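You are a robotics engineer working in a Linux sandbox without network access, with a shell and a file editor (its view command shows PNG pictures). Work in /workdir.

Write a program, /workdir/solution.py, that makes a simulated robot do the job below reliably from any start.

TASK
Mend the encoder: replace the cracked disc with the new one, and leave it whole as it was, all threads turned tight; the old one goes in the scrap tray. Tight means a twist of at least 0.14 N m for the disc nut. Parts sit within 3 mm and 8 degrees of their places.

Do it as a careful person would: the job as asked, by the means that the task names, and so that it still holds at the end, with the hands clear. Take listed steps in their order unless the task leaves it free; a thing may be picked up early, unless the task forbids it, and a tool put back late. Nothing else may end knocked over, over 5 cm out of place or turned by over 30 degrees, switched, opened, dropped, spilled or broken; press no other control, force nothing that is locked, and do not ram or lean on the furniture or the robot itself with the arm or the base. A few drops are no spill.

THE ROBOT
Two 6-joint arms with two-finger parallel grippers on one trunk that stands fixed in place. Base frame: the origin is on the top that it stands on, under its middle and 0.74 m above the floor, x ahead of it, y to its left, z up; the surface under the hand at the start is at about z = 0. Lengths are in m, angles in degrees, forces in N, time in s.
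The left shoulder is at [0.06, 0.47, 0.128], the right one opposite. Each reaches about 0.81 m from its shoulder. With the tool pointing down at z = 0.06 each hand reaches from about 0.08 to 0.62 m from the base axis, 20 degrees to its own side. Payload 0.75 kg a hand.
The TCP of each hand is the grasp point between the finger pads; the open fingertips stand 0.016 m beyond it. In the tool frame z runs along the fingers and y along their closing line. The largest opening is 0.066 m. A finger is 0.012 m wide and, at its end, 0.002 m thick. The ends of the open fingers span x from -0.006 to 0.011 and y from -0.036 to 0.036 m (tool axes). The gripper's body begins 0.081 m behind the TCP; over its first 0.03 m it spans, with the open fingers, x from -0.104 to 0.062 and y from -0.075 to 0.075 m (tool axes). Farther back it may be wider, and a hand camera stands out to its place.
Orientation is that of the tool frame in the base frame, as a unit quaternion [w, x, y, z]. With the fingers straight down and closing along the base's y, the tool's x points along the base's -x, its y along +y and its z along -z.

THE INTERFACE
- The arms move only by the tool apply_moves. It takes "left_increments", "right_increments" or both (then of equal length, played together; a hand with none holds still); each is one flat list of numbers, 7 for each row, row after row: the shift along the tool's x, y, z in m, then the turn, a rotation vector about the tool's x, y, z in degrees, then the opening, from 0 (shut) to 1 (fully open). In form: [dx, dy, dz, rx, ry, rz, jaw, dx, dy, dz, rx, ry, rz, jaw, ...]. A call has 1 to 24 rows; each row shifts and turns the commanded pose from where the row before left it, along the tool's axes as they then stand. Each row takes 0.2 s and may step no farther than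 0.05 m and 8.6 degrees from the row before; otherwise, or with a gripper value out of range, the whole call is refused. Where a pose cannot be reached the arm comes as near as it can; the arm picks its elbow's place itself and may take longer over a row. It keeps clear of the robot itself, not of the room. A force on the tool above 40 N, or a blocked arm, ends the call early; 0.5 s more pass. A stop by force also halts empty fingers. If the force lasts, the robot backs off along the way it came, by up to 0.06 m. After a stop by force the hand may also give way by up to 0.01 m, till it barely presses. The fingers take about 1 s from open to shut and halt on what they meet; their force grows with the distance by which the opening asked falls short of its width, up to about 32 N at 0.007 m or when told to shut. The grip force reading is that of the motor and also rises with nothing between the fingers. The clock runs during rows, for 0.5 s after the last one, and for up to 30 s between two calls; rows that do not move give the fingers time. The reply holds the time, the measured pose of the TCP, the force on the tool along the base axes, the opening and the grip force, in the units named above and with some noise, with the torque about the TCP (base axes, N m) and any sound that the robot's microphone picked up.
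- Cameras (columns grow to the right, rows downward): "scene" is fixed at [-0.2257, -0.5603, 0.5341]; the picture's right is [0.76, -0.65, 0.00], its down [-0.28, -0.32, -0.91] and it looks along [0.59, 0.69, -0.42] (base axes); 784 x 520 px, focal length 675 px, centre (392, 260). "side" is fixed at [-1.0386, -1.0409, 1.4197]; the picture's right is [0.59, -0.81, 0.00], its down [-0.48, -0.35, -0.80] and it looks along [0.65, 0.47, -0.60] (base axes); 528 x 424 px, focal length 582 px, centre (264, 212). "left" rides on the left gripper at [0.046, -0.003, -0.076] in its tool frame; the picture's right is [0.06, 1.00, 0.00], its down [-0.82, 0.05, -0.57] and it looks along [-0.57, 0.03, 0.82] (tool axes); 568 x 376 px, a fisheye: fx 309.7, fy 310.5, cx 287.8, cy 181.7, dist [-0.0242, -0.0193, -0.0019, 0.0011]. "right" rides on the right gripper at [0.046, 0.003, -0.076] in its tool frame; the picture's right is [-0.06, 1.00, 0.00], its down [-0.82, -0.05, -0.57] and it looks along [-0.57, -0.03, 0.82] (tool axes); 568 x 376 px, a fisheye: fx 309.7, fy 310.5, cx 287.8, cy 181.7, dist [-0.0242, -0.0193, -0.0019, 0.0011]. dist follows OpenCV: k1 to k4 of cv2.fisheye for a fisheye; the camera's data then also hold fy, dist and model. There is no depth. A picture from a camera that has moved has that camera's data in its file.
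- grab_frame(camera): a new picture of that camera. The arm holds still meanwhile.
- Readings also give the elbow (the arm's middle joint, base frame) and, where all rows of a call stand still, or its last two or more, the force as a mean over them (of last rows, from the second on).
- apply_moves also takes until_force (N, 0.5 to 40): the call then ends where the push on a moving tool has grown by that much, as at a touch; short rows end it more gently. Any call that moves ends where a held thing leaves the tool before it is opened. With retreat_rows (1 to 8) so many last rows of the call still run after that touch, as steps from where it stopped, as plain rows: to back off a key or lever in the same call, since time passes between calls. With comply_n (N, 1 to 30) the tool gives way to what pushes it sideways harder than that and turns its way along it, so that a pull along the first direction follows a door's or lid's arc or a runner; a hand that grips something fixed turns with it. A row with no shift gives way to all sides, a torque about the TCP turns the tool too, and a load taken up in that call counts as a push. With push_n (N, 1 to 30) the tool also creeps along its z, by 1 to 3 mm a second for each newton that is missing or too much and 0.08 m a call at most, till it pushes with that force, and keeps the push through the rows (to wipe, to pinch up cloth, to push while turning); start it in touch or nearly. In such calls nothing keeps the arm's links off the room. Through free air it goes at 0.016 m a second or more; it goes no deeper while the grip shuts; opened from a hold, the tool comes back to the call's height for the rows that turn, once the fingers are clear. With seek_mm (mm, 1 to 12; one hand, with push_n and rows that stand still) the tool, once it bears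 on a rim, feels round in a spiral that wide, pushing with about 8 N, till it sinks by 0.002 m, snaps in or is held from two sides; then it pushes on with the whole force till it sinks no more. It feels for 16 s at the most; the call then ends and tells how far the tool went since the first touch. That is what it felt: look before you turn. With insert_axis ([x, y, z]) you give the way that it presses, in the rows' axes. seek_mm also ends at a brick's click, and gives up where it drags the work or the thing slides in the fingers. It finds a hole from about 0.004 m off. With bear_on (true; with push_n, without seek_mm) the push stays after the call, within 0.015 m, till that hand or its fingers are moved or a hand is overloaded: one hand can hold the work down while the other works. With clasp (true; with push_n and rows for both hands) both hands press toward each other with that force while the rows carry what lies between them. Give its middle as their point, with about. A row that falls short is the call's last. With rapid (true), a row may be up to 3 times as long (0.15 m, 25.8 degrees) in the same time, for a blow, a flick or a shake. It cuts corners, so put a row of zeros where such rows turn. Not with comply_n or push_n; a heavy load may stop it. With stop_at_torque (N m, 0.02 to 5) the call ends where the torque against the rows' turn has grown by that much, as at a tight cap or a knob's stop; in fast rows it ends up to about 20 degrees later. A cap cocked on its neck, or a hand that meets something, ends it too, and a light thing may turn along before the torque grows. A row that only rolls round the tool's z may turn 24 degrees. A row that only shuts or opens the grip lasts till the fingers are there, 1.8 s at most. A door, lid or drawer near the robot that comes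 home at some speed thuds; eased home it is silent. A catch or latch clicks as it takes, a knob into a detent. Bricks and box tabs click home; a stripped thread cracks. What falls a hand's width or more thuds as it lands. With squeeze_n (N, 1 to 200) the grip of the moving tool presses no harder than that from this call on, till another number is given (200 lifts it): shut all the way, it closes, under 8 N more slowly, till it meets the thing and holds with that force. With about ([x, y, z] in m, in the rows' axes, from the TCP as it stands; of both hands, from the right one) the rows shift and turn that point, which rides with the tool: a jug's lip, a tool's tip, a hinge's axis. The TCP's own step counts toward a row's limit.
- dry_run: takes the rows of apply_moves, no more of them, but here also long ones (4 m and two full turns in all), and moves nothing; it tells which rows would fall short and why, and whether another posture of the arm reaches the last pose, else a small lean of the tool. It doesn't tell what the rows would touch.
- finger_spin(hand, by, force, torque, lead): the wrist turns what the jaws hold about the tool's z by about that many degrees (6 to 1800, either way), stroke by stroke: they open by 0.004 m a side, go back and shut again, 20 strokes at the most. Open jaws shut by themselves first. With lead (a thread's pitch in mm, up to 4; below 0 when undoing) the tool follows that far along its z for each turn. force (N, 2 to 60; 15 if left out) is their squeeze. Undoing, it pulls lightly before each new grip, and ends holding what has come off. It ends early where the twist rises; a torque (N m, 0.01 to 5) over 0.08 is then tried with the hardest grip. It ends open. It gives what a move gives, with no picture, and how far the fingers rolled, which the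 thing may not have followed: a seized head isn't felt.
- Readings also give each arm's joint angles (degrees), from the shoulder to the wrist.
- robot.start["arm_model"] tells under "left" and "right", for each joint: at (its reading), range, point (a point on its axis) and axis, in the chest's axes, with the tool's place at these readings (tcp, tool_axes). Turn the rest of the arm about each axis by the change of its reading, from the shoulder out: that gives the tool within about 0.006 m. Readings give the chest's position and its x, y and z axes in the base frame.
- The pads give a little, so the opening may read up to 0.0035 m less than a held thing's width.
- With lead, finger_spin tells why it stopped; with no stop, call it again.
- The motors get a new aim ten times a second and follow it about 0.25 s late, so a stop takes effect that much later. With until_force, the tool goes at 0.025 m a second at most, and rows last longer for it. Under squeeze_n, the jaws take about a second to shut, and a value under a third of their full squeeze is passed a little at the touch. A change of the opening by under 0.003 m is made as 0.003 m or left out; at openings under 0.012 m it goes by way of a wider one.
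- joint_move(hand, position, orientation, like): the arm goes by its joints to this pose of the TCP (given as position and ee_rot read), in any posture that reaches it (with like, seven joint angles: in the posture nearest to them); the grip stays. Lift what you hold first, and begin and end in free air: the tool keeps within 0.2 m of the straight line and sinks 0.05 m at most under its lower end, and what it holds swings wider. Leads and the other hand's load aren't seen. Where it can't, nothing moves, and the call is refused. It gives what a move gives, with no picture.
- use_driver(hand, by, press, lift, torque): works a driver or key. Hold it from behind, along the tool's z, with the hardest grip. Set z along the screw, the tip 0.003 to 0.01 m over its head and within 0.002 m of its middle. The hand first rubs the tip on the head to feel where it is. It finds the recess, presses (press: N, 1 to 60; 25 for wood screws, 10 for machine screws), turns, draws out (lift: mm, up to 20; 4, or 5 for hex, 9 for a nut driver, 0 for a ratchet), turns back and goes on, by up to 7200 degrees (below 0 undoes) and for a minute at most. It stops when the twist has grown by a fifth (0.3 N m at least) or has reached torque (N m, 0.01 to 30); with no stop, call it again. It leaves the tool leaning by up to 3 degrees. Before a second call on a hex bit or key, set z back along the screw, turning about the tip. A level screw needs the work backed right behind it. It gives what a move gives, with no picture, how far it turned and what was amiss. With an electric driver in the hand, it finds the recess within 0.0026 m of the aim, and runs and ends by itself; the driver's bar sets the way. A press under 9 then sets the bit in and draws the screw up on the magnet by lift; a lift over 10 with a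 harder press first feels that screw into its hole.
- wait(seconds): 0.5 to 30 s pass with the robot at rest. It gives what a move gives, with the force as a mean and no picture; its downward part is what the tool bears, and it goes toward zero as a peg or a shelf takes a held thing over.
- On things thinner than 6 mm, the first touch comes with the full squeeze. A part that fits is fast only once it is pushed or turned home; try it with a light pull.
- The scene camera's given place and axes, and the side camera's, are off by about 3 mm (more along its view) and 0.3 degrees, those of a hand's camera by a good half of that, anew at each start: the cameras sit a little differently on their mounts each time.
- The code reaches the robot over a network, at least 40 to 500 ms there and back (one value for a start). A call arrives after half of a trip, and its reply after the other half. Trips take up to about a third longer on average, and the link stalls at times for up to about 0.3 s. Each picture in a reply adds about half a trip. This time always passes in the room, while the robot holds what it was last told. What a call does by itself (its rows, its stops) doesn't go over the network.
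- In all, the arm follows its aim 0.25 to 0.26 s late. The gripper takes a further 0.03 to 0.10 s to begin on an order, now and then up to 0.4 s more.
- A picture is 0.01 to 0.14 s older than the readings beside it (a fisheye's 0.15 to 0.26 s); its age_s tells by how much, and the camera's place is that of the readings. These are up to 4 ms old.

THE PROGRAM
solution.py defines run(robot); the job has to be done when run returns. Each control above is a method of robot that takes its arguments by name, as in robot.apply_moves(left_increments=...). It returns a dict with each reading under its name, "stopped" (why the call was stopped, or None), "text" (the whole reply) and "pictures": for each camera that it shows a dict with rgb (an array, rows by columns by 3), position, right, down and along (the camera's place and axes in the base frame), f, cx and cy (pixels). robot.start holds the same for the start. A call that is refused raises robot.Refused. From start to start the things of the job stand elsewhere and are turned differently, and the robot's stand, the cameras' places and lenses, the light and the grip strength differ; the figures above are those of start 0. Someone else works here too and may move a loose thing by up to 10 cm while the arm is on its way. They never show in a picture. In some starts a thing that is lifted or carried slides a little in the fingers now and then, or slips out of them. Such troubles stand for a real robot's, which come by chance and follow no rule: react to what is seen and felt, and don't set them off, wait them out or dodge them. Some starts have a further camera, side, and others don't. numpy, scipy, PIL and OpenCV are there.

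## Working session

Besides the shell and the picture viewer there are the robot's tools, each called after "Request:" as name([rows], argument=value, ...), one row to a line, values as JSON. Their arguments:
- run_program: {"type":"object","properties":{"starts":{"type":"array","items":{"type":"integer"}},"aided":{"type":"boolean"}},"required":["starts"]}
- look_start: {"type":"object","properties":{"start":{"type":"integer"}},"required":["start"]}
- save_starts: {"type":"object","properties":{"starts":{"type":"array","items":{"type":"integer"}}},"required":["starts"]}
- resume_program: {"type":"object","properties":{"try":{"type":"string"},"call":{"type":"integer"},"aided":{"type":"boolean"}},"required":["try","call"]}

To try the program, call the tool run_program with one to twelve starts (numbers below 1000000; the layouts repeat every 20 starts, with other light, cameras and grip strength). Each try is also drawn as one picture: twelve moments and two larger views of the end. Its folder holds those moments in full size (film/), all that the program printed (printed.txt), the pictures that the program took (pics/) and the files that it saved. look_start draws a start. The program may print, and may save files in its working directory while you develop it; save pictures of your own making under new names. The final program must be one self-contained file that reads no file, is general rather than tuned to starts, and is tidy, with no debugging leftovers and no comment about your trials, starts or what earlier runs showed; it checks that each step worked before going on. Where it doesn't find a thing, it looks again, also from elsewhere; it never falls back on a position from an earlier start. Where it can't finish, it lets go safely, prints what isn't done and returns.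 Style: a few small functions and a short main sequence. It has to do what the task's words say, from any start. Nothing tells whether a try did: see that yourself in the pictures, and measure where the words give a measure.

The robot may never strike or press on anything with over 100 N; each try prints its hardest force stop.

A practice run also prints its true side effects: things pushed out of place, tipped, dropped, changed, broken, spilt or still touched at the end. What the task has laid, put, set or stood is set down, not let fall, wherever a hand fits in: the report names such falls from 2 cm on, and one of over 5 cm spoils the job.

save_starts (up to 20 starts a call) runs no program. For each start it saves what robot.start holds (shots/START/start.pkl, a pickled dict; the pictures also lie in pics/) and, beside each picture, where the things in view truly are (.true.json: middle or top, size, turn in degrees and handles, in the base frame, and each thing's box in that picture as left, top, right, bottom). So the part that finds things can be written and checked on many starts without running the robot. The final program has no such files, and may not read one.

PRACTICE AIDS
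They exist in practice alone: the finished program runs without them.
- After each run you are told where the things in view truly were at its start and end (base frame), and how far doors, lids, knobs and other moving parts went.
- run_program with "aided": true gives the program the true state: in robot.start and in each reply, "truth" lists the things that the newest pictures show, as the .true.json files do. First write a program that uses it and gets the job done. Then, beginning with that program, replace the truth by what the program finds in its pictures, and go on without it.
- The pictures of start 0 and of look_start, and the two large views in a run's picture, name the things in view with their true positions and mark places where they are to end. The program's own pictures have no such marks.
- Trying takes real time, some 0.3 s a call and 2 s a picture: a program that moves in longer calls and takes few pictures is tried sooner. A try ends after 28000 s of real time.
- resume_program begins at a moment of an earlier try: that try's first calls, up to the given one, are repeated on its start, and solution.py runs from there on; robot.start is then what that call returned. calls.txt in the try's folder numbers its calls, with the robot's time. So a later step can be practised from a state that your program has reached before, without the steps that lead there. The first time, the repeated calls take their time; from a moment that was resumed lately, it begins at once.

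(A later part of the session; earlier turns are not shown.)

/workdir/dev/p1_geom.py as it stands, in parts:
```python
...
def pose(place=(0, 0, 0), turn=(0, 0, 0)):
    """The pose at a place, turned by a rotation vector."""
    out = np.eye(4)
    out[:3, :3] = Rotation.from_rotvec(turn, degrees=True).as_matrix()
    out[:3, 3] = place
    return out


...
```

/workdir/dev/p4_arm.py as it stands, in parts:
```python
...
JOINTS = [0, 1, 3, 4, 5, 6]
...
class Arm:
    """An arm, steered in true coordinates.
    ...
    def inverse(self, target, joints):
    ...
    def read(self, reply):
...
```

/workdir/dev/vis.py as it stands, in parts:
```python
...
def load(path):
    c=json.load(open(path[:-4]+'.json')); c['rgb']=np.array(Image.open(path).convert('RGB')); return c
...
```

```bash
cd /workdir; cat > /tmp/sh.py <<'E'
import pickle,numpy as np,sys
np.set_printoptions(suppress=True,precision=2,linewidth=250,sign=' ',floatmode='fixed')
D=pickle.load(open(sys.argv[1]+'/dev.pkl','rb'))
for s in D['shifts']:
    print(s['hand'][0],'want',s['goal']-s['q0'],'lead0',s['lead0'],'err',s['q1']-s['goal'],'off',s['off']*1000)
E
python3 /tmp/sh.py runs/012_start1 | head -90
```

```text
r want [-13.87 -32.00  36.90   0.01  -5.62 -13.87] lead0 [ 0.00  0.00  0.00  0.00  0.00  0.00] err [ 0.06 -0.37 -0.31  0.05 -0.22  0.19] off [ 0.20  0.70  3.10]
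l want [-23.65 -38.14  45.58   0.03  -8.20 -23.64] lead0 [ 0.00  0.00  0.00  0.00  0.00  0.00] err [-0.39 -0.78  0.06  0.44 -0.45 -0.20] off [-0.50  0.50  2.90]
r want [ 19.46  33.94 -34.67  -0.04   1.62  19.34] lead0 [-0.13 -0.63  0.25 -0.05 -0.13 -0.22] err [ 0.01  0.36  1.04 -0.07 -0.48 -0.12] off [ 0.10 -0.20 -7.90]
r want [ 13.14 -10.02  11.64   0.08  -2.55  13.27] lead0 [ 0.12  0.64 -0.25  0.02  0.35  0.22] err [ 0.23 -0.33 -0.24 -0.09  0.16  0.33] off [-1.30 -0.30  3.30]
r want [15.65 -4.11  5.51  0.10 -1.01 15.55] lead0 [-0.10 -0.67  0.25  0.17 -0.35 -0.11] err [ 0.16 -0.03 -0.40 -0.19 -0.04  0.25] off [-0.20  1.20  2.30]
r want [-48.71 -19.43  17.43   0.17   2.51 -48.80] lead0 [-0.03 -0.97  0.25  0.17 -0.31 -0.03] err [ 0.30 -1.18  1.01  0.35  0.06  0.01] off [-6.20 -1.60 -0.40]
l want [ 19.94  34.34 -35.00  -0.42   1.81  19.75] lead0 [ 0.13 -0.22  0.19 -0.17  0.10 -0.02] err [ 0.23  0.37  0.23 -0.10  0.17  0.32] off [-1.20 -0.50 -3.80]
l want [ 12.93 -10.04  12.45   0.10  -3.18  12.83] lead0 [-0.10  0.63 -0.25 -0.07  0.18 -0.10] err [ 0.03 -0.24  0.23 -0.05 -0.51  0.02] off [ 0.20 -0.50  0.30]
l want [15.86 -4.20  5.03  0.05 -0.33 15.87] lead0 [ 0.10 -0.76  0.02  0.17  0.16  0.20] err [ 0.26 -0.41  0.47 -0.30 -0.66 -0.01] off [-0.50  0.00  0.00]
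l want [-48.84 -19.03  16.52   0.28   3.15 -48.58] lead0 [-0.13 -0.59 -0.22  0.17  0.31  0.22] err [-0.18 -1.06  0.82  0.40 -0.19 -0.34] off [-3.80  2.00  0.10]
r want [ 29.42  46.20 -38.07  -0.34  -8.04  29.70] lead0 [-0.13  0.18 -0.25 -0.17  0.29 -0.22] err [-0.11  0.16  0.43 -0.27 -0.83  0.23] off [ 2.35  0.76 -3.56]
r want [ 0.11 -0.16 -0.43  0.27  0.83 -0.23] lead0 [ 0.13  0.84 -0.25  0.10  0.35 -0.01] err [ 0.10  0.08 -0.67 -0.05  0.70 -0.02] off [-0.65  0.16  2.84]
r want [-0.10 -0.08  0.67  0.05 -0.70  0.02] lead0 [ 0.03 -1.00  0.25  0.17 -0.35 -0.20] err [ 0.11  0.06 -0.75 -0.06  0.54 -0.01] off [-0.35  0.86  3.44]
r want [-0.11 -0.06  0.75  0.06 -0.54  0.01] lead0 [-0.13 -1.00  0.25  0.17 -0.35 -0.19] err [-0.02 -0.00 -0.23 -0.01 -0.02 -0.14] off [ 0.55  0.66  1.24]
r want [ 0.02  0.00  0.23  0.01  0.02  0.14] lead0 [-0.11 -1.00  0.25  0.17 -0.33 -0.06] err [-0.04  0.02  0.16 -0.05 -0.07  0.19] off [ 0.35 -0.44 -0.96]
r want [ 0.04 -0.02 -0.16  0.05  0.07 -0.19] lead0 [-0.07 -1.00  0.09  0.17 -0.26  0.03] err [-0.09 -0.04  0.21 -0.03  0.19  0.13] off [ 0.25 -1.64 -0.76]
r want [ 0.06 -0.04 -1.79  0.03  1.46 -0.17] lead0 [ 0.03 -0.96 -0.25  0.17  0.16 -0.22] err [-0.06  0.13  0.06 -0.02  0.43 -0.29] off [-0.11 -1.63 -1.35]
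r want [ 0.06 -0.13 -0.06  0.02 -0.43  0.29] lead0 [ 0.09 -1.00 -0.25  0.17 -0.08  0.07] err [-0.08 -0.03  0.22  0.05 -0.30  0.04] off [ 0.59  0.07 -0.95]
r want [ 0.08  0.03 -0.22 -0.05  0.30 -0.04] lead0 [ 0.13 -0.97 -0.25  0.12 -0.05  0.18] err [-0.08 -0.14  0.19  0.05 -0.15  0.03] off [ 0.39 -0.43  0.15]
r want [ 0.08  0.14 -0.19 -0.05  0.15 -0.03] lead0 [ 0.13 -0.83 -0.25  0.08  0.35  0.15] err [-0.08  0.02 -0.17 -0.09  0.36  0.03] off [ 0.59 -1.03  0.75]
r want [ 0.08 -0.02  0.17  0.09 -0.36 -0.03] lead0 [ 0.13  0.98 -0.08  0.17 -0.01  0.12] err [ 0.02  0.23 -0.23 -0.00  0.01 -0.10] off [ 0.29  0.97 -0.65]
r want [-0.02 -0.23  0.23  0.00 -0.01  0.10] lead0 [ 0.11  0.75  0.25  0.17 -0.35  0.22] err [ 0.18  0.12 -0.08  0.05 -0.14  0.06] off [-1.11  1.47 -0.55]
r want [-0.30  0.60  1.68 -0.05 -2.17 -0.19] lead0 [-0.06 -1.00  0.25  0.12 -0.21  0.16] err [ 0.22  0.00 -0.43  0.09  0.22  0.11] off [-1.71  1.51  2.22]
r want [-0.22 -0.00  0.43 -0.09 -0.21 -0.11] lead0 [-0.13  1.00  0.25  0.03 -0.35 -0.22] err [-0.24  0.05  0.27  0.10 -0.27 -0.35] off [ 1.49 -0.59 -1.79]
r want [ 0.24 -0.05 -0.27 -0.10  0.27  0.35] lead0 [ 0.11  0.95 -0.02 -0.17 -0.08  0.13] err [-0.24  0.07  0.32  0.06 -0.24 -0.36] off [ 1.59 -0.89 -2.29]
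r want [ 0.24 -0.07 -0.32 -0.06  0.24  0.36] lead0 [ 0.13  0.88 -0.25 -0.17  0.35  0.22] err [-0.10  0.05  0.33 -0.38  0.19  0.23] off [ 1.29 -2.49 -2.19]
r want [ 0.10 -0.05 -0.33  0.38 -0.19 -0.23] lead0 [ 0.13 -1.00 -0.25  0.17  0.16 -0.01] err [ 0.14 -0.11 -0.25 -0.12  0.06 -0.09] off [-0.51  0.81  2.21]
r want [-0.14  0.11  0.25  0.12 -0.06  0.09] lead0 [-0.01 -0.89  0.00  0.17 -0.35 -0.13] err [ 0.16 -0.04  0.06  0.14 -0.33  0.28] off [-1.31  1.61  0.01]
r want [ 0.25 -0.99 -0.92 -0.14  2.23  0.14] lead0 [-0.13  1.00  0.19  0.03 -0.02 -0.06] err [-0.17 -0.34  0.79  0.10 -0.41 -0.05] off [ 0.33 -1.85 -1.37]
r want [ 0.17  0.34 -0.79 -0.10  0.41  0.05] lead0 [ 0.13 -0.66 -0.25 -0.17  0.35  0.22] err [ 0.11  0.09 -0.92 -0.27  0.60  0.20] off [ 0.43  0.85  4.14]
r want [-0.11 -0.09  0.92  0.27 -0.60 -0.20] lead0 [ 0.02  0.91  0.25  0.10 -0.25  0.02] err [ 0.09 -0.34 -0.20  0.03  0.18  0.21] off [-0.97 -0.05  3.83]
r want [-0.09  0.34  0.20 -0.03 -0.18 -0.21] lead0 [-0.13 -0.66  0.25  0.14 -0.35 -0.22] err [ 0.09 -0.33  0.29 -0.07 -0.37  0.20] off [-0.47  0.15  1.14]
r want [-0.09  0.33 -0.29  0.07  0.37 -0.20] lead0 [-0.13  1.00 -0.04  0.17  0.02 -0.22] err [ 0.10  0.26 -0.07 -0.08  0.27 -0.25] off [-0.67 -0.15 -1.77]
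r want [-0.10 -0.26  0.07  0.08 -0.27  0.25] lead0 [-0.13  0.74 -0.18  0.17  0.08  0.03] err [ 0.07  0.31 -0.19  0.01  0.13  0.07] off [-0.37  0.75 -1.57]
r want [ 0.21 -0.44  3.28 -0.01 -3.10  0.20] lead0 [-0.13 -1.00  0.25  0.16 -0.35  0.15] err [-0.17  0.17 -0.37  0.05  0.10  0.06] off [ 1.55  0.54  0.58]
r want [ 0.17 -0.17  0.37 -0.05 -0.10 -0.06] lead0 [ 0.13 -1.00  0.25  0.11 -0.35  0.16] err [-0.03 -0.14  0.09  0.20 -0.11 -0.37] off [-0.45  0.14  0.68]
r want [-0.36  0.38 -3.09 -0.20  2.87 -0.02] lead0 [ 0.13 -0.86  0.16 -0.09 -0.24  0.15] err [-0.04 -0.33  0.74  0.01 -0.15 -0.16] off [-0.64 -2.21 -1.13]
r want [ 0.04  0.33 -0.74 -0.01  0.15  0.16] lead0 [-0.09  1.00 -0.25 -0.17  0.35  0.22] err [-0.03  0.11 -0.42 -0.05  0.41 -0.03] off [ 0.36 -0.11  1.27]
r want [ 0.03 -0.11  0.42  0.05 -0.41  0.03] lead0 [-0.06  0.89  0.17 -0.12 -0.06  0.22] err [ 0.06  0.13 -0.54 -0.26  0.42  0.04] off [ 0.56  0.19  1.77]
r want [-0.06 -0.13  0.54  0.26 -0.42 -0.04] lead0 [-0.12 -1.00  0.25  0.13 -0.35  0.18] err [ 0.02  0.11 -0.14 -0.01 -0.22  0.02] off [ 0.46  1.29 -0.13]
r want [-0.02 -0.11  0.14  0.01  0.22 -0.02] lead0 [-0.13 -1.00  0.25  0.17 -0.13  0.16] err [ 0.02 -0.12  0.21 -0.01 -0.35  0.02] off [ 0.06  0.39 -0.13]
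r want [  1.47 -40.58  65.45   0.02 -24.61   1.45] lead0 [-0.13 -0.88  0.04  0.17  0.35  0.15] err [ 0.34 -1.02  0.01 -0.04 -0.12  0.47] off [-1.02  0.91  4.21]
r want [-0.34  1.02 -0.01  0.04  0.12 -0.47] lead0 [-0.13  0.02  0.24  0.17 -0.23 -0.22] err [-0.26 -0.68  0.21  0.19  0.05 -0.33] off [-0.02 -1.29  1.81]
r want [ 0.26  0.68 -0.21 -0.19 -0.05  0.33] lead0 [ 0.13  1.00  0.03 -0.02  0.30  0.11] err [ 0.03 -0.03  0.25  0.09  0.18  0.11] off [-1.12 -1.68 -1.09]
r want [-0.03  0.03 -0.25 -0.09 -0.18 -0.11] lead0 [ 0.10  1.00 -0.25 -0.17  0.12  0.11] err [ 0.02  0.42  0.11 -0.07 -0.06 -0.18] off [-0.02 -0.49 -2.29]
r want [-0.02 -0.42 -0.11  0.07  0.06  0.18] lead0 [ 0.08  0.58 -0.25 -0.10 -0.29 -0.04] err [ 0.14 -0.64  0.12 -0.04  0.01  0.27] off [-0.62 -0.39  2.11]
r want [-0.14  0.64 -0.12  0.04 -0.01 -0.27] lead0 [-0.05 -0.36 -0.25  0.17  0.34 -0.05] err [-0.04  0.04  0.03  0.07  0.08  0.05] off [-0.22 -0.39 -0.29]
r want [-0.70 -1.42 -1.28 -0.07  2.55 -0.79] lead0 [-0.09  0.96 -0.25  0.10  0.25 -0.22] err [-0.03 -0.57  0.23 -0.03 -0.18 -0.48] off [-0.03 -0.67  1.19]
r want [ 0.03  0.57 -0.23  0.03  0.18  0.48] lead0 [-0.10 -0.43 -0.25 -0.14  0.35  0.22] err [-0.23  0.51 -0.39 -0.03  0.24 -0.22] off [ 1.47  0.73 -0.21]
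r want [ 0.23 -0.51  0.39  0.03 -0.24  0.22] lead0 [ 0.13  0.49  0.14 -0.11  0.11  0.22] err [-0.21 -0.30 -0.41 -0.05 -0.06 -0.08] off [ 1.87  1.73  3.29]
r want [ 0.21  0.30  0.41  0.05  0.06  0.08] lead0 [ 0.13 -0.70  0.25 -0.06 -0.29  0.22] err [ 0.06  0.18  0.09 -0.06 -0.42  0.19] off [ 0.37  0.93 -1.21]
r want [-0.06 -0.18 -0.09  0.06  0.42 -0.19] lead0 [ 0.07  0.82  0.16  0.01  0.13  0.03] err [ 0.37 -0.42  0.07 -0.11  0.31  0.06] off [-1.63 -0.87  1.39]
r want [-0.37  0.42 -0.07  0.11 -0.31 -0.06] lead0 [-0.13 -0.58 -0.25  0.17  0.04 -0.22] err [ 0.20  0.32  0.02  0.34 -0.20 -0.03] off [-1.53  1.33 -1.41]
r want [ 0.15  0.99  1.81 -0.34 -2.93  0.37] lead0 [-0.13  0.68 -0.25 -0.17 -0.15 -0.19] err [ 0.15  0.39 -0.25 -0.09  0.07  0.53] off [ 0.09  1.11 -0.43]
r want [-0.15 -0.39  0.25  0.09 -0.07 -0.53] lead0 [-0.02  0.61  0.25 -0.08 -0.35 -0.22] err [ 0.41 -0.29 -0.03 -0.21 -0.12  0.94] off [-0.71  1.01  1.37]
r want [-0.41  0.29  0.03  0.21  0.12 -0.94] lead0 [-0.13 -0.71  0.25  0.17 -0.23 -0.22] err [-0.30  0.48  0.09  0.26  0.03 -0.63] off [ 0.09 -0.79 -2.43]
r want [ 0.30 -0.48 -0.09 -0.26 -0.03  0.63] lead0 [ 0.13  0.52  0.16 -0.09  0.32  0.22] err [-0.27 -0.65  0.03  0.19  0.20 -0.00] off [ 0.19 -0.89  2.57]
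r want [ 0.27  0.65 -0.03 -0.19 -0.20  0.00] lead0 [ 0.13 -0.35 -0.25 -0.17  0.12  0.22] err [-0.06  0.21  0.01 -0.21 -0.05 -0.44] off [ 0.89 -0.29 -0.93]
r want [ 0.06 -0.21 -0.01  0.21  0.05  0.44] lead0 [ 0.13  0.79 -0.25  0.04 -0.30  0.22] err [-0.08 -0.22 -0.06  0.14 -0.05 -0.02] off [ 0.09  0.51  1.17]
r want [ 0.80 -1.33 -1.47 -0.14  3.11  0.74] lead0 [ 0.13 -0.78 -0.19  0.03 -0.25  0.22] err [-0.02 -0.50  0.56 -0.18 -0.24  0.27] off [-0.16 -2.18 -0.68]
r want [ 0.02  0.50 -0.56  0.18  0.24 -0.27] lead0 [ 0.13 -0.50 -0.25  0.01  0.35 -0.05] err [ 0.11  0.11  0.13 -0.14  0.08 -0.19] off [-0.36 -0.88 -1.08]
r want [-0.11 -0.11 -0.13  0.14 -0.08  0.19] lead0 [ 0.02  0.89 -0.25  0.17  0.27 -0.03] err [ 0.07 -0.42 -0.12  0.04 -0.19  0.40] off [ 0.04  1.31  2.32]
r want [-0.07  0.42  0.12 -0.04  0.19 -0.40] lead0 [-0.13 -0.58 -0.13  0.13 -0.16 -0.18] err [-0.14  0.40 -0.13  0.31  0.23 -0.01] off [-0.46  0.12 -0.98]
r want [ 0.14 -0.40  0.13 -0.31 -0.23  0.01] lead0 [ 0.01  0.60  0.25 -0.17  0.12 -0.21] err [-0.09 -0.11 -0.20  0.20  0.14 -0.28] off [-0.06  0.62  1.42]
r want [ 0.09  0.11  0.20 -0.20 -0.14  0.28] lead0 [ 0.13 -0.89  0.25 -0.17 -0.35  0.07] err [ 0.02  0.55 -0.18 -0.05 -0.26 -0.08] off [ 0.74  1.72 -1.38]
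r want [ 0.06  0.40  1.73  0.05 -2.24  0.16] lead0 [ 0.11  0.45  0.25 -0.12 -0.09  0.22] err [-0.05  0.09 -0.29 -0.07  0.05 -0.14] off [ 0.92  1.12  1.04]
r want [ 0.05 -0.09  0.29  0.07 -0.05  0.14] lead0 [ 0.13  0.91  0.25 -0.06 -0.35  0.22] err [ 0.11 -0.37 -0.12 -0.05 -0.02  0.01] off [ 0.02  0.82  2.14]
r want [-0.11  0.37  0.12  0.05  0.02 -0.01] lead0 [ 0.02 -0.63  0.25  0.17 -0.33  0.21] err [-0.31  0.41  0.26  0.14 -0.37 -0.02] off [ 0.72 -0.48 -2.96]
r want [ 0.31 -0.41 -0.26 -0.14  0.37  0.02] lead0 [ 0.13  0.59 -0.01  0.03  0.04  0.22] err [-0.18 -0.52  0.28  0.09  0.02  0.02] off [-0.18 -1.58  0.74]
r want [ 0.18  0.52 -0.28 -0.09 -0.02 -0.02] lead0 [ 0.13 -0.48 -0.25 -0.17  0.33  0.20] err [ 0.23  0.11  0.21 -0.34  0.17  0.01] off [-0.48 -1.68 -1.46]
r want [-0.23 -0.11 -0.21  0.34 -0.17 -0.01] lead0 [-0.10  0.89 -0.25  0.17  0.16  0.19] err [ 0.12 -0.65  0.03 -0.05  0.11  0.25] off [-0.48 -0.28  2.54]
r want [-0.74  0.13 -2.05  0.05  2.43 -0.86] lead0 [-0.13 -0.35 -0.25  0.17 -0.35 -0.06] err [ 0.12  0.12  0.25  0.09  0.04  0.09] off [-1.28 -1.03 -1.72]
r want [-0.12 -0.12 -0.25 -0.09 -0.04 -0.09] lead0 [-0.13  0.88 -0.25  0.08  0.31 -0.22] err [ 0.05 -0.28 -0.45 -0.09  0.32  0.08] off [ 0.52  1.07  3.38]
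r want [-0.05  0.28  0.45  0.09 -0.32 -0.08] lead0 [-0.13 -0.72  0.20 -0.08 -0.01 -0.22] err [ 0.09  0.31 -0.52 -0.20 -0.24  0.27] off [ 1.62  3.17  1.28]
r want [-0.09 -0.31  0.52  0.20  0.24 -0.27] lead0 [-0.13  0.69  0.25  0.17 -0.11 -0.22] err [-0.03 -0.43  0.03  0.19 -0.01 -0.44] off [-0.48  0.07  1.68]
r want [ 0.03  0.43 -0.03 -0.19  0.01  0.44] lead0 [-0.10 -0.57  0.22 -0.02  0.35  0.22] err [-0.10  0.24  0.16  0.20  0.04 -0.05] off [-0.58 -0.83 -1.82]
r want [ 0.10 -0.24 -0.16 -0.20 -0.04  0.05] lead0 [ 0.01  0.76  0.06 -0.17  0.31  0.22] err [-0.05 -0.59  0.13  0.03  0.09 -0.29] off [-0.28 -1.03  1.78]
r want [ -9.96   1.69 -24.10  -0.03  22.78  -9.70] lead0 [ 0.13 -0.41 -0.25 -0.17  0.22  0.22] err [ 0.04  0.21  0.13  0.04  0.24  0.04] off [-0.70 -0.50 -1.60]
l want [ 30.13  46.15 -39.97  -0.39  -5.76  30.29] lead0 [ 0.05  0.06 -0.25 -0.17  0.35  0.12] err [-0.03  0.29  0.20 -0.12 -0.79 -0.04] off [ 1.61 -2.04 -3.44]
l want [ 0.03 -0.29 -0.20  0.12  0.79  0.04] lead0 [ 0.13  0.71 -0.25 -0.05  0.35  0.22] err [ 0.15  0.37 -0.31  0.07  0.34  0.16] off [-1.29 -0.84 -1.44]
l want [-0.15 -0.37  0.31 -0.07 -0.34 -0.16] lead0 [-0.02 -1.00  0.06  0.10  0.01  0.06] err [ 0.15  0.27 -0.48 -0.30  0.32 -0.33] off [ 0.11 -0.74  0.26]
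l want [-0.15 -0.27  0.48  0.30 -0.32  0.33] lead0 [-0.13 -1.00  0.25  0.13 -0.35  0.11] err [ 0.13 -0.03 -0.19 -0.12 -0.08  0.01] off [-0.29 -1.04  1.26]
l want [-0.13  0.03  0.19  0.12  0.08 -0.01] lead0 [-0.13 -0.97  0.25  0.17 -0.27  0.21] err [ 0.04 -0.34  0.31  0.05 -0.07  0.16] off [-0.89  0.86  1.16]
l want [-0.04  0.34 -0.31 -0.05  0.07 -0.16] lead0 [-0.13 -0.63 -0.06  0.12  0.35  0.05] err [-0.17 -0.16  0.30  0.22  0.21 -0.04] off [-0.19  1.96 -0.24]
l want [-0.20  1.39 -4.73 -0.22  2.98 -0.32] lead0 [ 0.04  1.00 -0.25 -0.10  0.14 -0.18] err [-0.01  0.43 -0.47 -0.14  0.35  0.09] off [ 0.81 -0.48 -1.16]
l want [ 0.01 -0.43  0.47  0.14 -0.35 -0.09] lead0 [-0.12  0.57  0.22 -0.03  0.00 -0.22] err [-0.05  0.24 -0.43  0.05  0.08  0.08] off [ 0.71 -1.08  0.24]
l want [ 0.05 -0.24  0.43 -0.05 -0.08 -0.08] lead0 [-0.08 -1.00  0.25  0.12 -0.35 -0.22] err [-0.05  0.05 -0.12  0.05 -0.03  0.07] off [ 0.41 -0.38  0.24]
l want [ 0.05 -0.05  0.12 -0.05  0.03 -0.07] lead0 [-0.03 -1.00  0.25  0.08 -0.32 -0.22] err [-0.09 -0.30  0.49  0.09 -0.40  0.03] off [ 0.21  0.62 -0.06]
l want [ 0.09  0.30 -0.49 -0.09  0.40 -0.03] lead0 [ 0.06 -0.70 -0.24 -0.02  0.08 -0.22] err [-0.11 -0.22  0.64  0.01 -0.16 -0.45] off [ 0.11  1.82 -1.46]
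l want [ 0.11  0.22 -0.64 -0.01  0.16  0.45] lead0 [ 0.13  1.00 -0.25 -0.17  0.35  0.22] err [-0.03 -0.18  0.31 -0.04  0.22 -0.37] off [-0.49  1.92 -0.16]Exception ignored on flushing sys.stdout:
BrokenPipeError: [Errno 32] Broken pipe
```

```bash
cd /workdir; cat dev/p1_geom.py dev/p2_view.py dev/p3_models.py dev/p4_arm.py > /tmp/lib.py; cat > /tmp/sh2.py <<'E'
import pickle,numpy as np,sys
sys.path.insert(0,'/tmp')
from lib import *
np.set_printoptions(suppress=True,precision=2,linewidth=250,sign=' ',floatmode='fixed')
out=[]
for d in sys.argv[1:]:
  D=pickle.load(open(d+'/dev.pkl','rb'))
  class R: start=D['start']
  for hand in ('right','left'):
    a=Arm(R,hand); C=a.reading.copy(); qc=a.joints.copy(); q=a.joints.copy()
    for name,kw,r in D['calls']:
        if name!='apply_moves' or hand+'_increments' not in kw: continue
        rows=np.reshape(kw[hand+'_increments'],(-1,7)); path=[]
        for row in rows:
            C=C@pose(row[:3],row[3:6]); path.append(a.inverse(C,path[-1] if path else qc))
        a.read(r); qc1=path[-1]
        out.append((d,hand,qc,qc1,q,a.joints,np.array(path),r['clock'],np.array(r[hand+'_joint angles'])[JOINTS]))
        qc=qc1;q=a.joints
pickle.dump(out,open('/tmp/cmds.pkl','wb'))
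for d,hand,qc,qc1,q,q1,path,t,qq in out[:60]:
    print(hand[0],f'{t:5.1f}','dcmd',qc1-qc,'dq',q1-q,'lag',qc1-q1)
E
python3 /tmp/sh2.py runs/012_start1 runs/012_start6 runs/012_start16
```

```text
r   2.7 dcmd [-13.75 -33.05  37.30  -0.12  -6.08 -13.87] dq [-13.80 -32.37  36.60   0.06  -5.85 -13.68] lag [ 0.05 -0.68  0.70 -0.18 -0.24 -0.18]
r   8.8 dcmd [ 19.50  35.51 -35.00   0.24   1.98  19.61] dq [ 19.47  34.29 -33.63  -0.11   1.14  19.22] lag [ 0.08  0.53 -0.67  0.17  0.61  0.21]
r  11.7 dcmd [ 13.03 -11.73  12.24   0.28  -3.32  13.16] dq [ 13.37 -10.35  11.40  -0.02  -2.39  13.59] lag [-0.25 -0.84  0.16  0.46 -0.33 -0.23]
r  14.6 dcmd [15.73 -4.51  5.51  0.16 -1.02 15.74] dq [15.81 -4.14  5.10 -0.09 -1.04 15.80] lag [-0.33 -1.21  0.57  0.72 -0.31 -0.29]
r  18.2 dcmd [-48.25 -19.39  17.49  -0.46   3.24 -48.53] dq [-48.41 -20.61  18.44   0.52   2.57 -48.78] lag [-0.17  0.02 -0.38 -0.26  0.36 -0.04]
r  34.2 dcmd [ 29.40  47.06 -38.33  -0.19  -8.45  29.88] dq [ 29.31  46.36 -37.64  -0.60  -8.88  29.93] lag [-0.08  0.72 -1.07  0.16  0.78 -0.09]
r  35.8 dcmd [ 0.11 -1.99 -0.42  0.34  0.82 -0.44] dq [ 0.21 -0.08 -1.10  0.22  1.53 -0.24] lag [-0.19 -1.20 -0.39  0.28  0.07 -0.29]
r  37.3 dcmd [-0.26 -0.09  0.68  0.05 -0.70  0.02] dq [ 0.01 -0.02 -0.08 -0.01 -0.16  0.01] lag [-0.45 -1.26  0.37  0.33 -0.48 -0.28]
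r  38.9 dcmd [-0.10 -0.06  0.75  0.06 -0.54  0.01] dq [-0.13 -0.06  0.52  0.05 -0.56 -0.13] lag [-0.42 -1.26  0.60  0.35 -0.45 -0.14]
r  40.4 dcmd [ 0.02  0.00  0.23  0.01  0.02  0.41] dq [-0.02  0.02  0.39 -0.03 -0.05  0.33] lag [-0.38 -1.28  0.44  0.39 -0.38 -0.05]
r  42.0 dcmd [ 0.04 -0.02 -0.50  0.05  0.68 -0.44] dq [-0.05 -0.06  0.05  0.01  0.26 -0.05] lag [-0.29 -1.24 -0.11  0.43  0.03 -0.44]
r  43.5 dcmd [ 0.05 -0.04 -1.78  0.04  1.65 -0.17] dq [ 0.00  0.09 -1.72  0.01  1.89 -0.46] lag [-0.24 -1.37 -0.16  0.45 -0.21 -0.14]
r  45.1 dcmd [ 0.06 -0.13 -0.06  0.03 -0.70  0.44] dq [-0.02 -0.15  0.16  0.07 -0.73  0.32] lag [-0.16 -1.34 -0.39  0.41 -0.18 -0.03]
r  46.7 dcmd [ 0.08  0.03 -0.22 -0.05  0.70 -0.03] dq [-0.00 -0.11 -0.04  0.00  0.15 -0.00] lag [-0.07 -1.21 -0.57  0.36  0.37 -0.06]
r  48.3 dcmd [ 0.10  1.98 -0.22 -0.05  0.18 -0.03] dq [ 0.01  0.16 -0.36 -0.14  0.52 -0.00] lag [ 0.02  0.62 -0.43  0.45  0.03 -0.09]
r  49.8 dcmd [ 0.08 -0.02  0.50  0.09 -0.70 -0.03] dq [ 0.09  0.21 -0.06  0.09 -0.36 -0.13] lag [ 0.00  0.39  0.13  0.45 -0.31  0.01]
r  51.4 dcmd [-0.03 -1.99  0.25  0.01 -0.02  0.09] dq [ 0.16 -0.11  0.15  0.05 -0.15  0.16] lag [-0.19 -1.49  0.23  0.41 -0.18 -0.06]
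r  52.9 dcmd [-0.34  2.61  1.67 -0.05 -2.31 -0.56] dq [-0.07  0.60  1.25  0.05 -1.96 -0.07] lag [-0.46  0.52  0.64  0.31 -0.53 -0.54]
r  54.5 dcmd [-0.22  0.00  0.42 -0.30 -0.21 -0.11] dq [-0.46  0.04  0.70  0.01 -0.48 -0.46] lag [-0.22  0.48  0.36 -0.00 -0.26 -0.19]
r  56.1 dcmd [ 0.26 -0.05 -0.49 -0.10  0.70  0.44] dq [-0.01  0.03  0.05 -0.05  0.03 -0.01] lag [ 0.05  0.40 -0.18 -0.06  0.41  0.26]
r  57.6 dcmd [ 0.24 -1.95 -0.32 -0.06  0.24  0.36] dq [ 0.14 -0.02  0.01 -0.44  0.43  0.59] lag [ 0.15 -1.53 -0.52  0.33  0.22  0.02]
r  59.1 dcmd [ 0.10 -0.05 -0.33  0.38 -0.70 -0.44] dq [ 0.25 -0.16 -0.59  0.27 -0.14 -0.32] lag [ 0.00 -1.42 -0.26  0.44 -0.35 -0.10]
r  60.7 dcmd [-0.25  2.01  0.47  0.12 -0.04  0.44] dq [ 0.02  0.07  0.31  0.26 -0.39  0.37] lag [-0.27  0.51 -0.10  0.30  0.01 -0.03]
r  62.3 dcmd [ 0.49 -3.01 -1.32 -0.34  2.56  0.42] dq [ 0.08 -1.34 -0.12 -0.03  1.82  0.08] lag [ 0.15 -1.16 -1.30 -0.00  0.75  0.31]
r  63.9 dcmd [ 0.18  2.01 -0.84 -0.10  0.44  0.05] dq [ 0.28  0.43 -1.72 -0.38  1.00  0.26] lag [ 0.04  0.43 -0.42  0.27  0.19  0.11]
r  65.5 dcmd [-0.26 -2.00  0.94  0.34 -0.71 -0.44] dq [-0.02 -0.43  0.72  0.30 -0.42  0.00] lag [-0.20 -1.15 -0.20  0.30 -0.11 -0.34]
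r  67.0 dcmd [-0.08  2.00  0.19 -0.04 -0.17 -0.21] dq [-0.00  0.01  0.49 -0.11 -0.55 -0.01] lag [-0.29  0.84 -0.51  0.37  0.27 -0.54]
r  68.6 dcmd [-0.09  0.33 -0.51  0.07  0.70 -0.20] dq [ 0.01  0.59 -0.36 -0.01  0.65 -0.45] lag [-0.39  0.58 -0.65  0.45  0.33 -0.29]
r  70.1 dcmd [-0.12 -2.00  0.52  0.09 -0.71  0.43] dq [-0.03  0.05 -0.12  0.09 -0.14  0.32] lag [-0.47 -1.48 -0.01  0.45 -0.24 -0.17]
r  71.7 dcmd [ 0.47 -0.45  3.30 -0.01 -3.11  0.27] dq [ 0.04 -0.27  2.91  0.03 -3.00  0.26] lag [-0.04 -1.66  0.38  0.40 -0.35 -0.17]
r  73.2 dcmd [ 0.17 -0.17  0.38 -0.05 -0.10 -0.44] dq [ 0.14 -0.31  0.46  0.15 -0.21 -0.43] lag [-0.01 -1.52  0.29  0.20 -0.24 -0.18]
r  74.9 dcmd [-0.62  2.25 -3.51 -0.29  3.46 -0.00] dq [-0.41  0.05 -2.35 -0.18  2.72 -0.17] lag [-0.22  0.68 -0.87  0.10  0.50 -0.01]
r  76.5 dcmd [ 0.04  0.34 -0.75 -0.01  0.15  0.16] dq [ 0.02  0.45 -1.16 -0.06  0.56  0.13] lag [-0.20  0.58 -0.46  0.14  0.10  0.02]
r  78.0 dcmd [ 0.01 -2.01  0.54  0.05 -0.73  0.02] dq [ 0.08  0.01 -0.12 -0.21  0.01  0.07] lag [-0.26 -1.45  0.20  0.41 -0.64 -0.02]
r  79.6 dcmd [-0.05 -0.12  0.53  0.29 -0.42 -0.04] dq [-0.04 -0.02  0.39  0.24 -0.64 -0.02] lag [-0.28 -1.56  0.34  0.46 -0.42 -0.04]
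r  81.1 dcmd [-0.02 -0.11  0.15  0.01  0.70 -0.02] dq [ 0.00 -0.23  0.36  0.00 -0.13  0.00] lag [-0.30 -1.44  0.13  0.47  0.41 -0.06]
r  84.3 dcmd [  1.61 -40.73  65.72   0.05 -25.34   1.26] dq [  1.81 -41.60  65.47  -0.03 -24.74   1.92] lag [-0.50 -0.57  0.38  0.54 -0.20 -0.72]
r  85.9 dcmd [-0.32  2.00 -0.01  0.02  0.70 -0.46] dq [-0.60  0.34  0.19  0.23  0.17 -0.80] lag [-0.22  1.09  0.17  0.33  0.34 -0.37]
r  87.4 dcmd [ 0.26  0.67 -0.49 -0.34 -0.05  0.44] dq [ 0.29  0.65  0.04 -0.10  0.14  0.44] lag [-0.24  1.11 -0.35  0.10  0.15 -0.37]
r  88.9 dcmd [-0.03  0.03 -0.25 -0.08 -0.66 -0.44] dq [-0.01  0.44 -0.14 -0.16 -0.24 -0.29] lag [-0.26  0.69 -0.46  0.18 -0.26 -0.52]
r  90.5 dcmd [-0.04 -1.99 -0.10  0.35  0.69  0.43] dq [ 0.12 -1.06  0.01  0.03  0.07  0.45] lag [-0.41 -0.24 -0.57  0.50  0.35 -0.54]
r  92.1 dcmd [-0.19  1.99 -0.13  0.03  0.01 -0.42] dq [-0.17  0.68 -0.09  0.11  0.07 -0.22] lag [-0.43  1.07 -0.61  0.41  0.29 -0.74]
r  93.7 dcmd [-0.77 -3.36 -1.27 -0.33  2.61 -0.80] dq [-0.73 -1.98 -1.05 -0.10  2.38 -1.27] lag [-0.47 -0.30 -0.82  0.18  0.52 -0.27]
r  95.3 dcmd [ 0.05  1.98 -0.24  0.02  0.20  0.49] dq [-0.20  1.08 -0.62 -0.00  0.42  0.26] lag [-0.22  0.60 -0.44  0.20  0.31 -0.04]
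r  96.8 dcmd [ 0.21 -1.98  0.51  0.04 -0.73  0.21] dq [ 0.02 -0.81 -0.02 -0.02 -0.30  0.14] lag [-0.02 -0.57  0.09  0.26 -0.12  0.03]
r  98.4 dcmd [ 0.22  1.99  0.41  0.05  0.07  0.08] dq [ 0.27  0.48  0.51 -0.02 -0.37  0.27] lag [-0.07  0.94 -0.00  0.32  0.32 -0.16]
r 100.0 dcmd [-0.07 -1.99 -0.50  0.23  0.63 -0.44] dq [ 0.31 -0.60 -0.03 -0.05  0.73 -0.13] lag [-0.45 -0.45 -0.47  0.59  0.22 -0.48]
r 101.5 dcmd [-0.35  1.99 -0.07  0.11 -0.69 -0.05] dq [-0.17  0.73 -0.05  0.45 -0.51 -0.09] lag [-0.63  0.80 -0.49  0.25  0.04 -0.44]
r 103.1 dcmd [ 0.43  1.29  2.32 -0.33 -3.12  0.77] dq [ 0.30  1.38  1.56 -0.43 -2.86  0.91] lag [-0.50  0.71  0.26  0.36 -0.22 -0.57]
r 104.7 dcmd [-0.27 -1.99  0.25  0.34 -0.07 -0.54] dq [ 0.25 -0.68  0.22 -0.11 -0.19  0.41] lag [-1.03 -0.60  0.29  0.81 -0.10 -1.51]
r 106.2 dcmd [-0.35  2.00  0.03  0.14  0.71 -0.89] dq [-0.70  0.77  0.12  0.47  0.16 -1.57] lag [-0.68  0.63  0.21  0.49  0.45 -0.83]
r 107.8 dcmd [ 0.25 -2.00 -0.50 -0.30 -0.04  0.59] dq [ 0.02 -1.14 -0.06 -0.07  0.17  0.63] lag [-0.45 -0.23 -0.24  0.26  0.24 -0.87]
r 109.5 dcmd [ 0.31  1.99 -0.03 -0.21 -0.67  0.03] dq [ 0.21  0.86 -0.02 -0.40 -0.25 -0.44] lag [-0.36  0.90 -0.25  0.46 -0.17 -0.40]
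r 111.0 dcmd [ 0.03 -1.99 -0.01  0.36  0.05  0.42] dq [-0.02 -0.42 -0.07  0.35  0.01  0.41] lag [-0.30 -0.67 -0.19  0.46 -0.13 -0.40]
r 112.6 dcmd [ 0.76 -1.54 -1.53 -0.34  3.71  0.72] dq [ 0.78 -1.83 -0.91 -0.32  2.87  1.01] lag [-0.32 -0.38 -0.80  0.44  0.71 -0.69]
r 114.1 dcmd [ 0.04  1.98 -0.56  0.32  0.27 -0.42] dq [ 0.13  0.61 -0.43  0.04  0.33 -0.46] lag [-0.41  0.99 -0.94  0.72  0.65 -0.64]
r 115.7 dcmd [-0.29 -1.97 -0.13  0.16 -0.73  0.42] dq [-0.04 -0.53 -0.25  0.18 -0.27  0.59] lag [-0.66 -0.46 -0.81  0.70  0.20 -0.81]
r 117.2 dcmd [-0.04  1.97  0.50 -0.07  0.73 -0.42] dq [-0.21  0.82 -0.02  0.27  0.41 -0.42] lag [-0.48  0.70 -0.30  0.36  0.51 -0.81]
r 118.8 dcmd [ 0.23 -1.98  0.14 -0.29 -0.72 -0.02] dq [ 0.04 -0.51 -0.06 -0.11 -0.09 -0.26] lag [-0.30 -0.78 -0.10  0.18 -0.12 -0.57]
r 120.4 dcmd [ 0.12  1.98  0.20 -0.22 -0.12  0.45] dq [ 0.12  0.65  0.02 -0.25 -0.40  0.20] lag [-0.30  0.55  0.08  0.21  0.15 -0.32]
```

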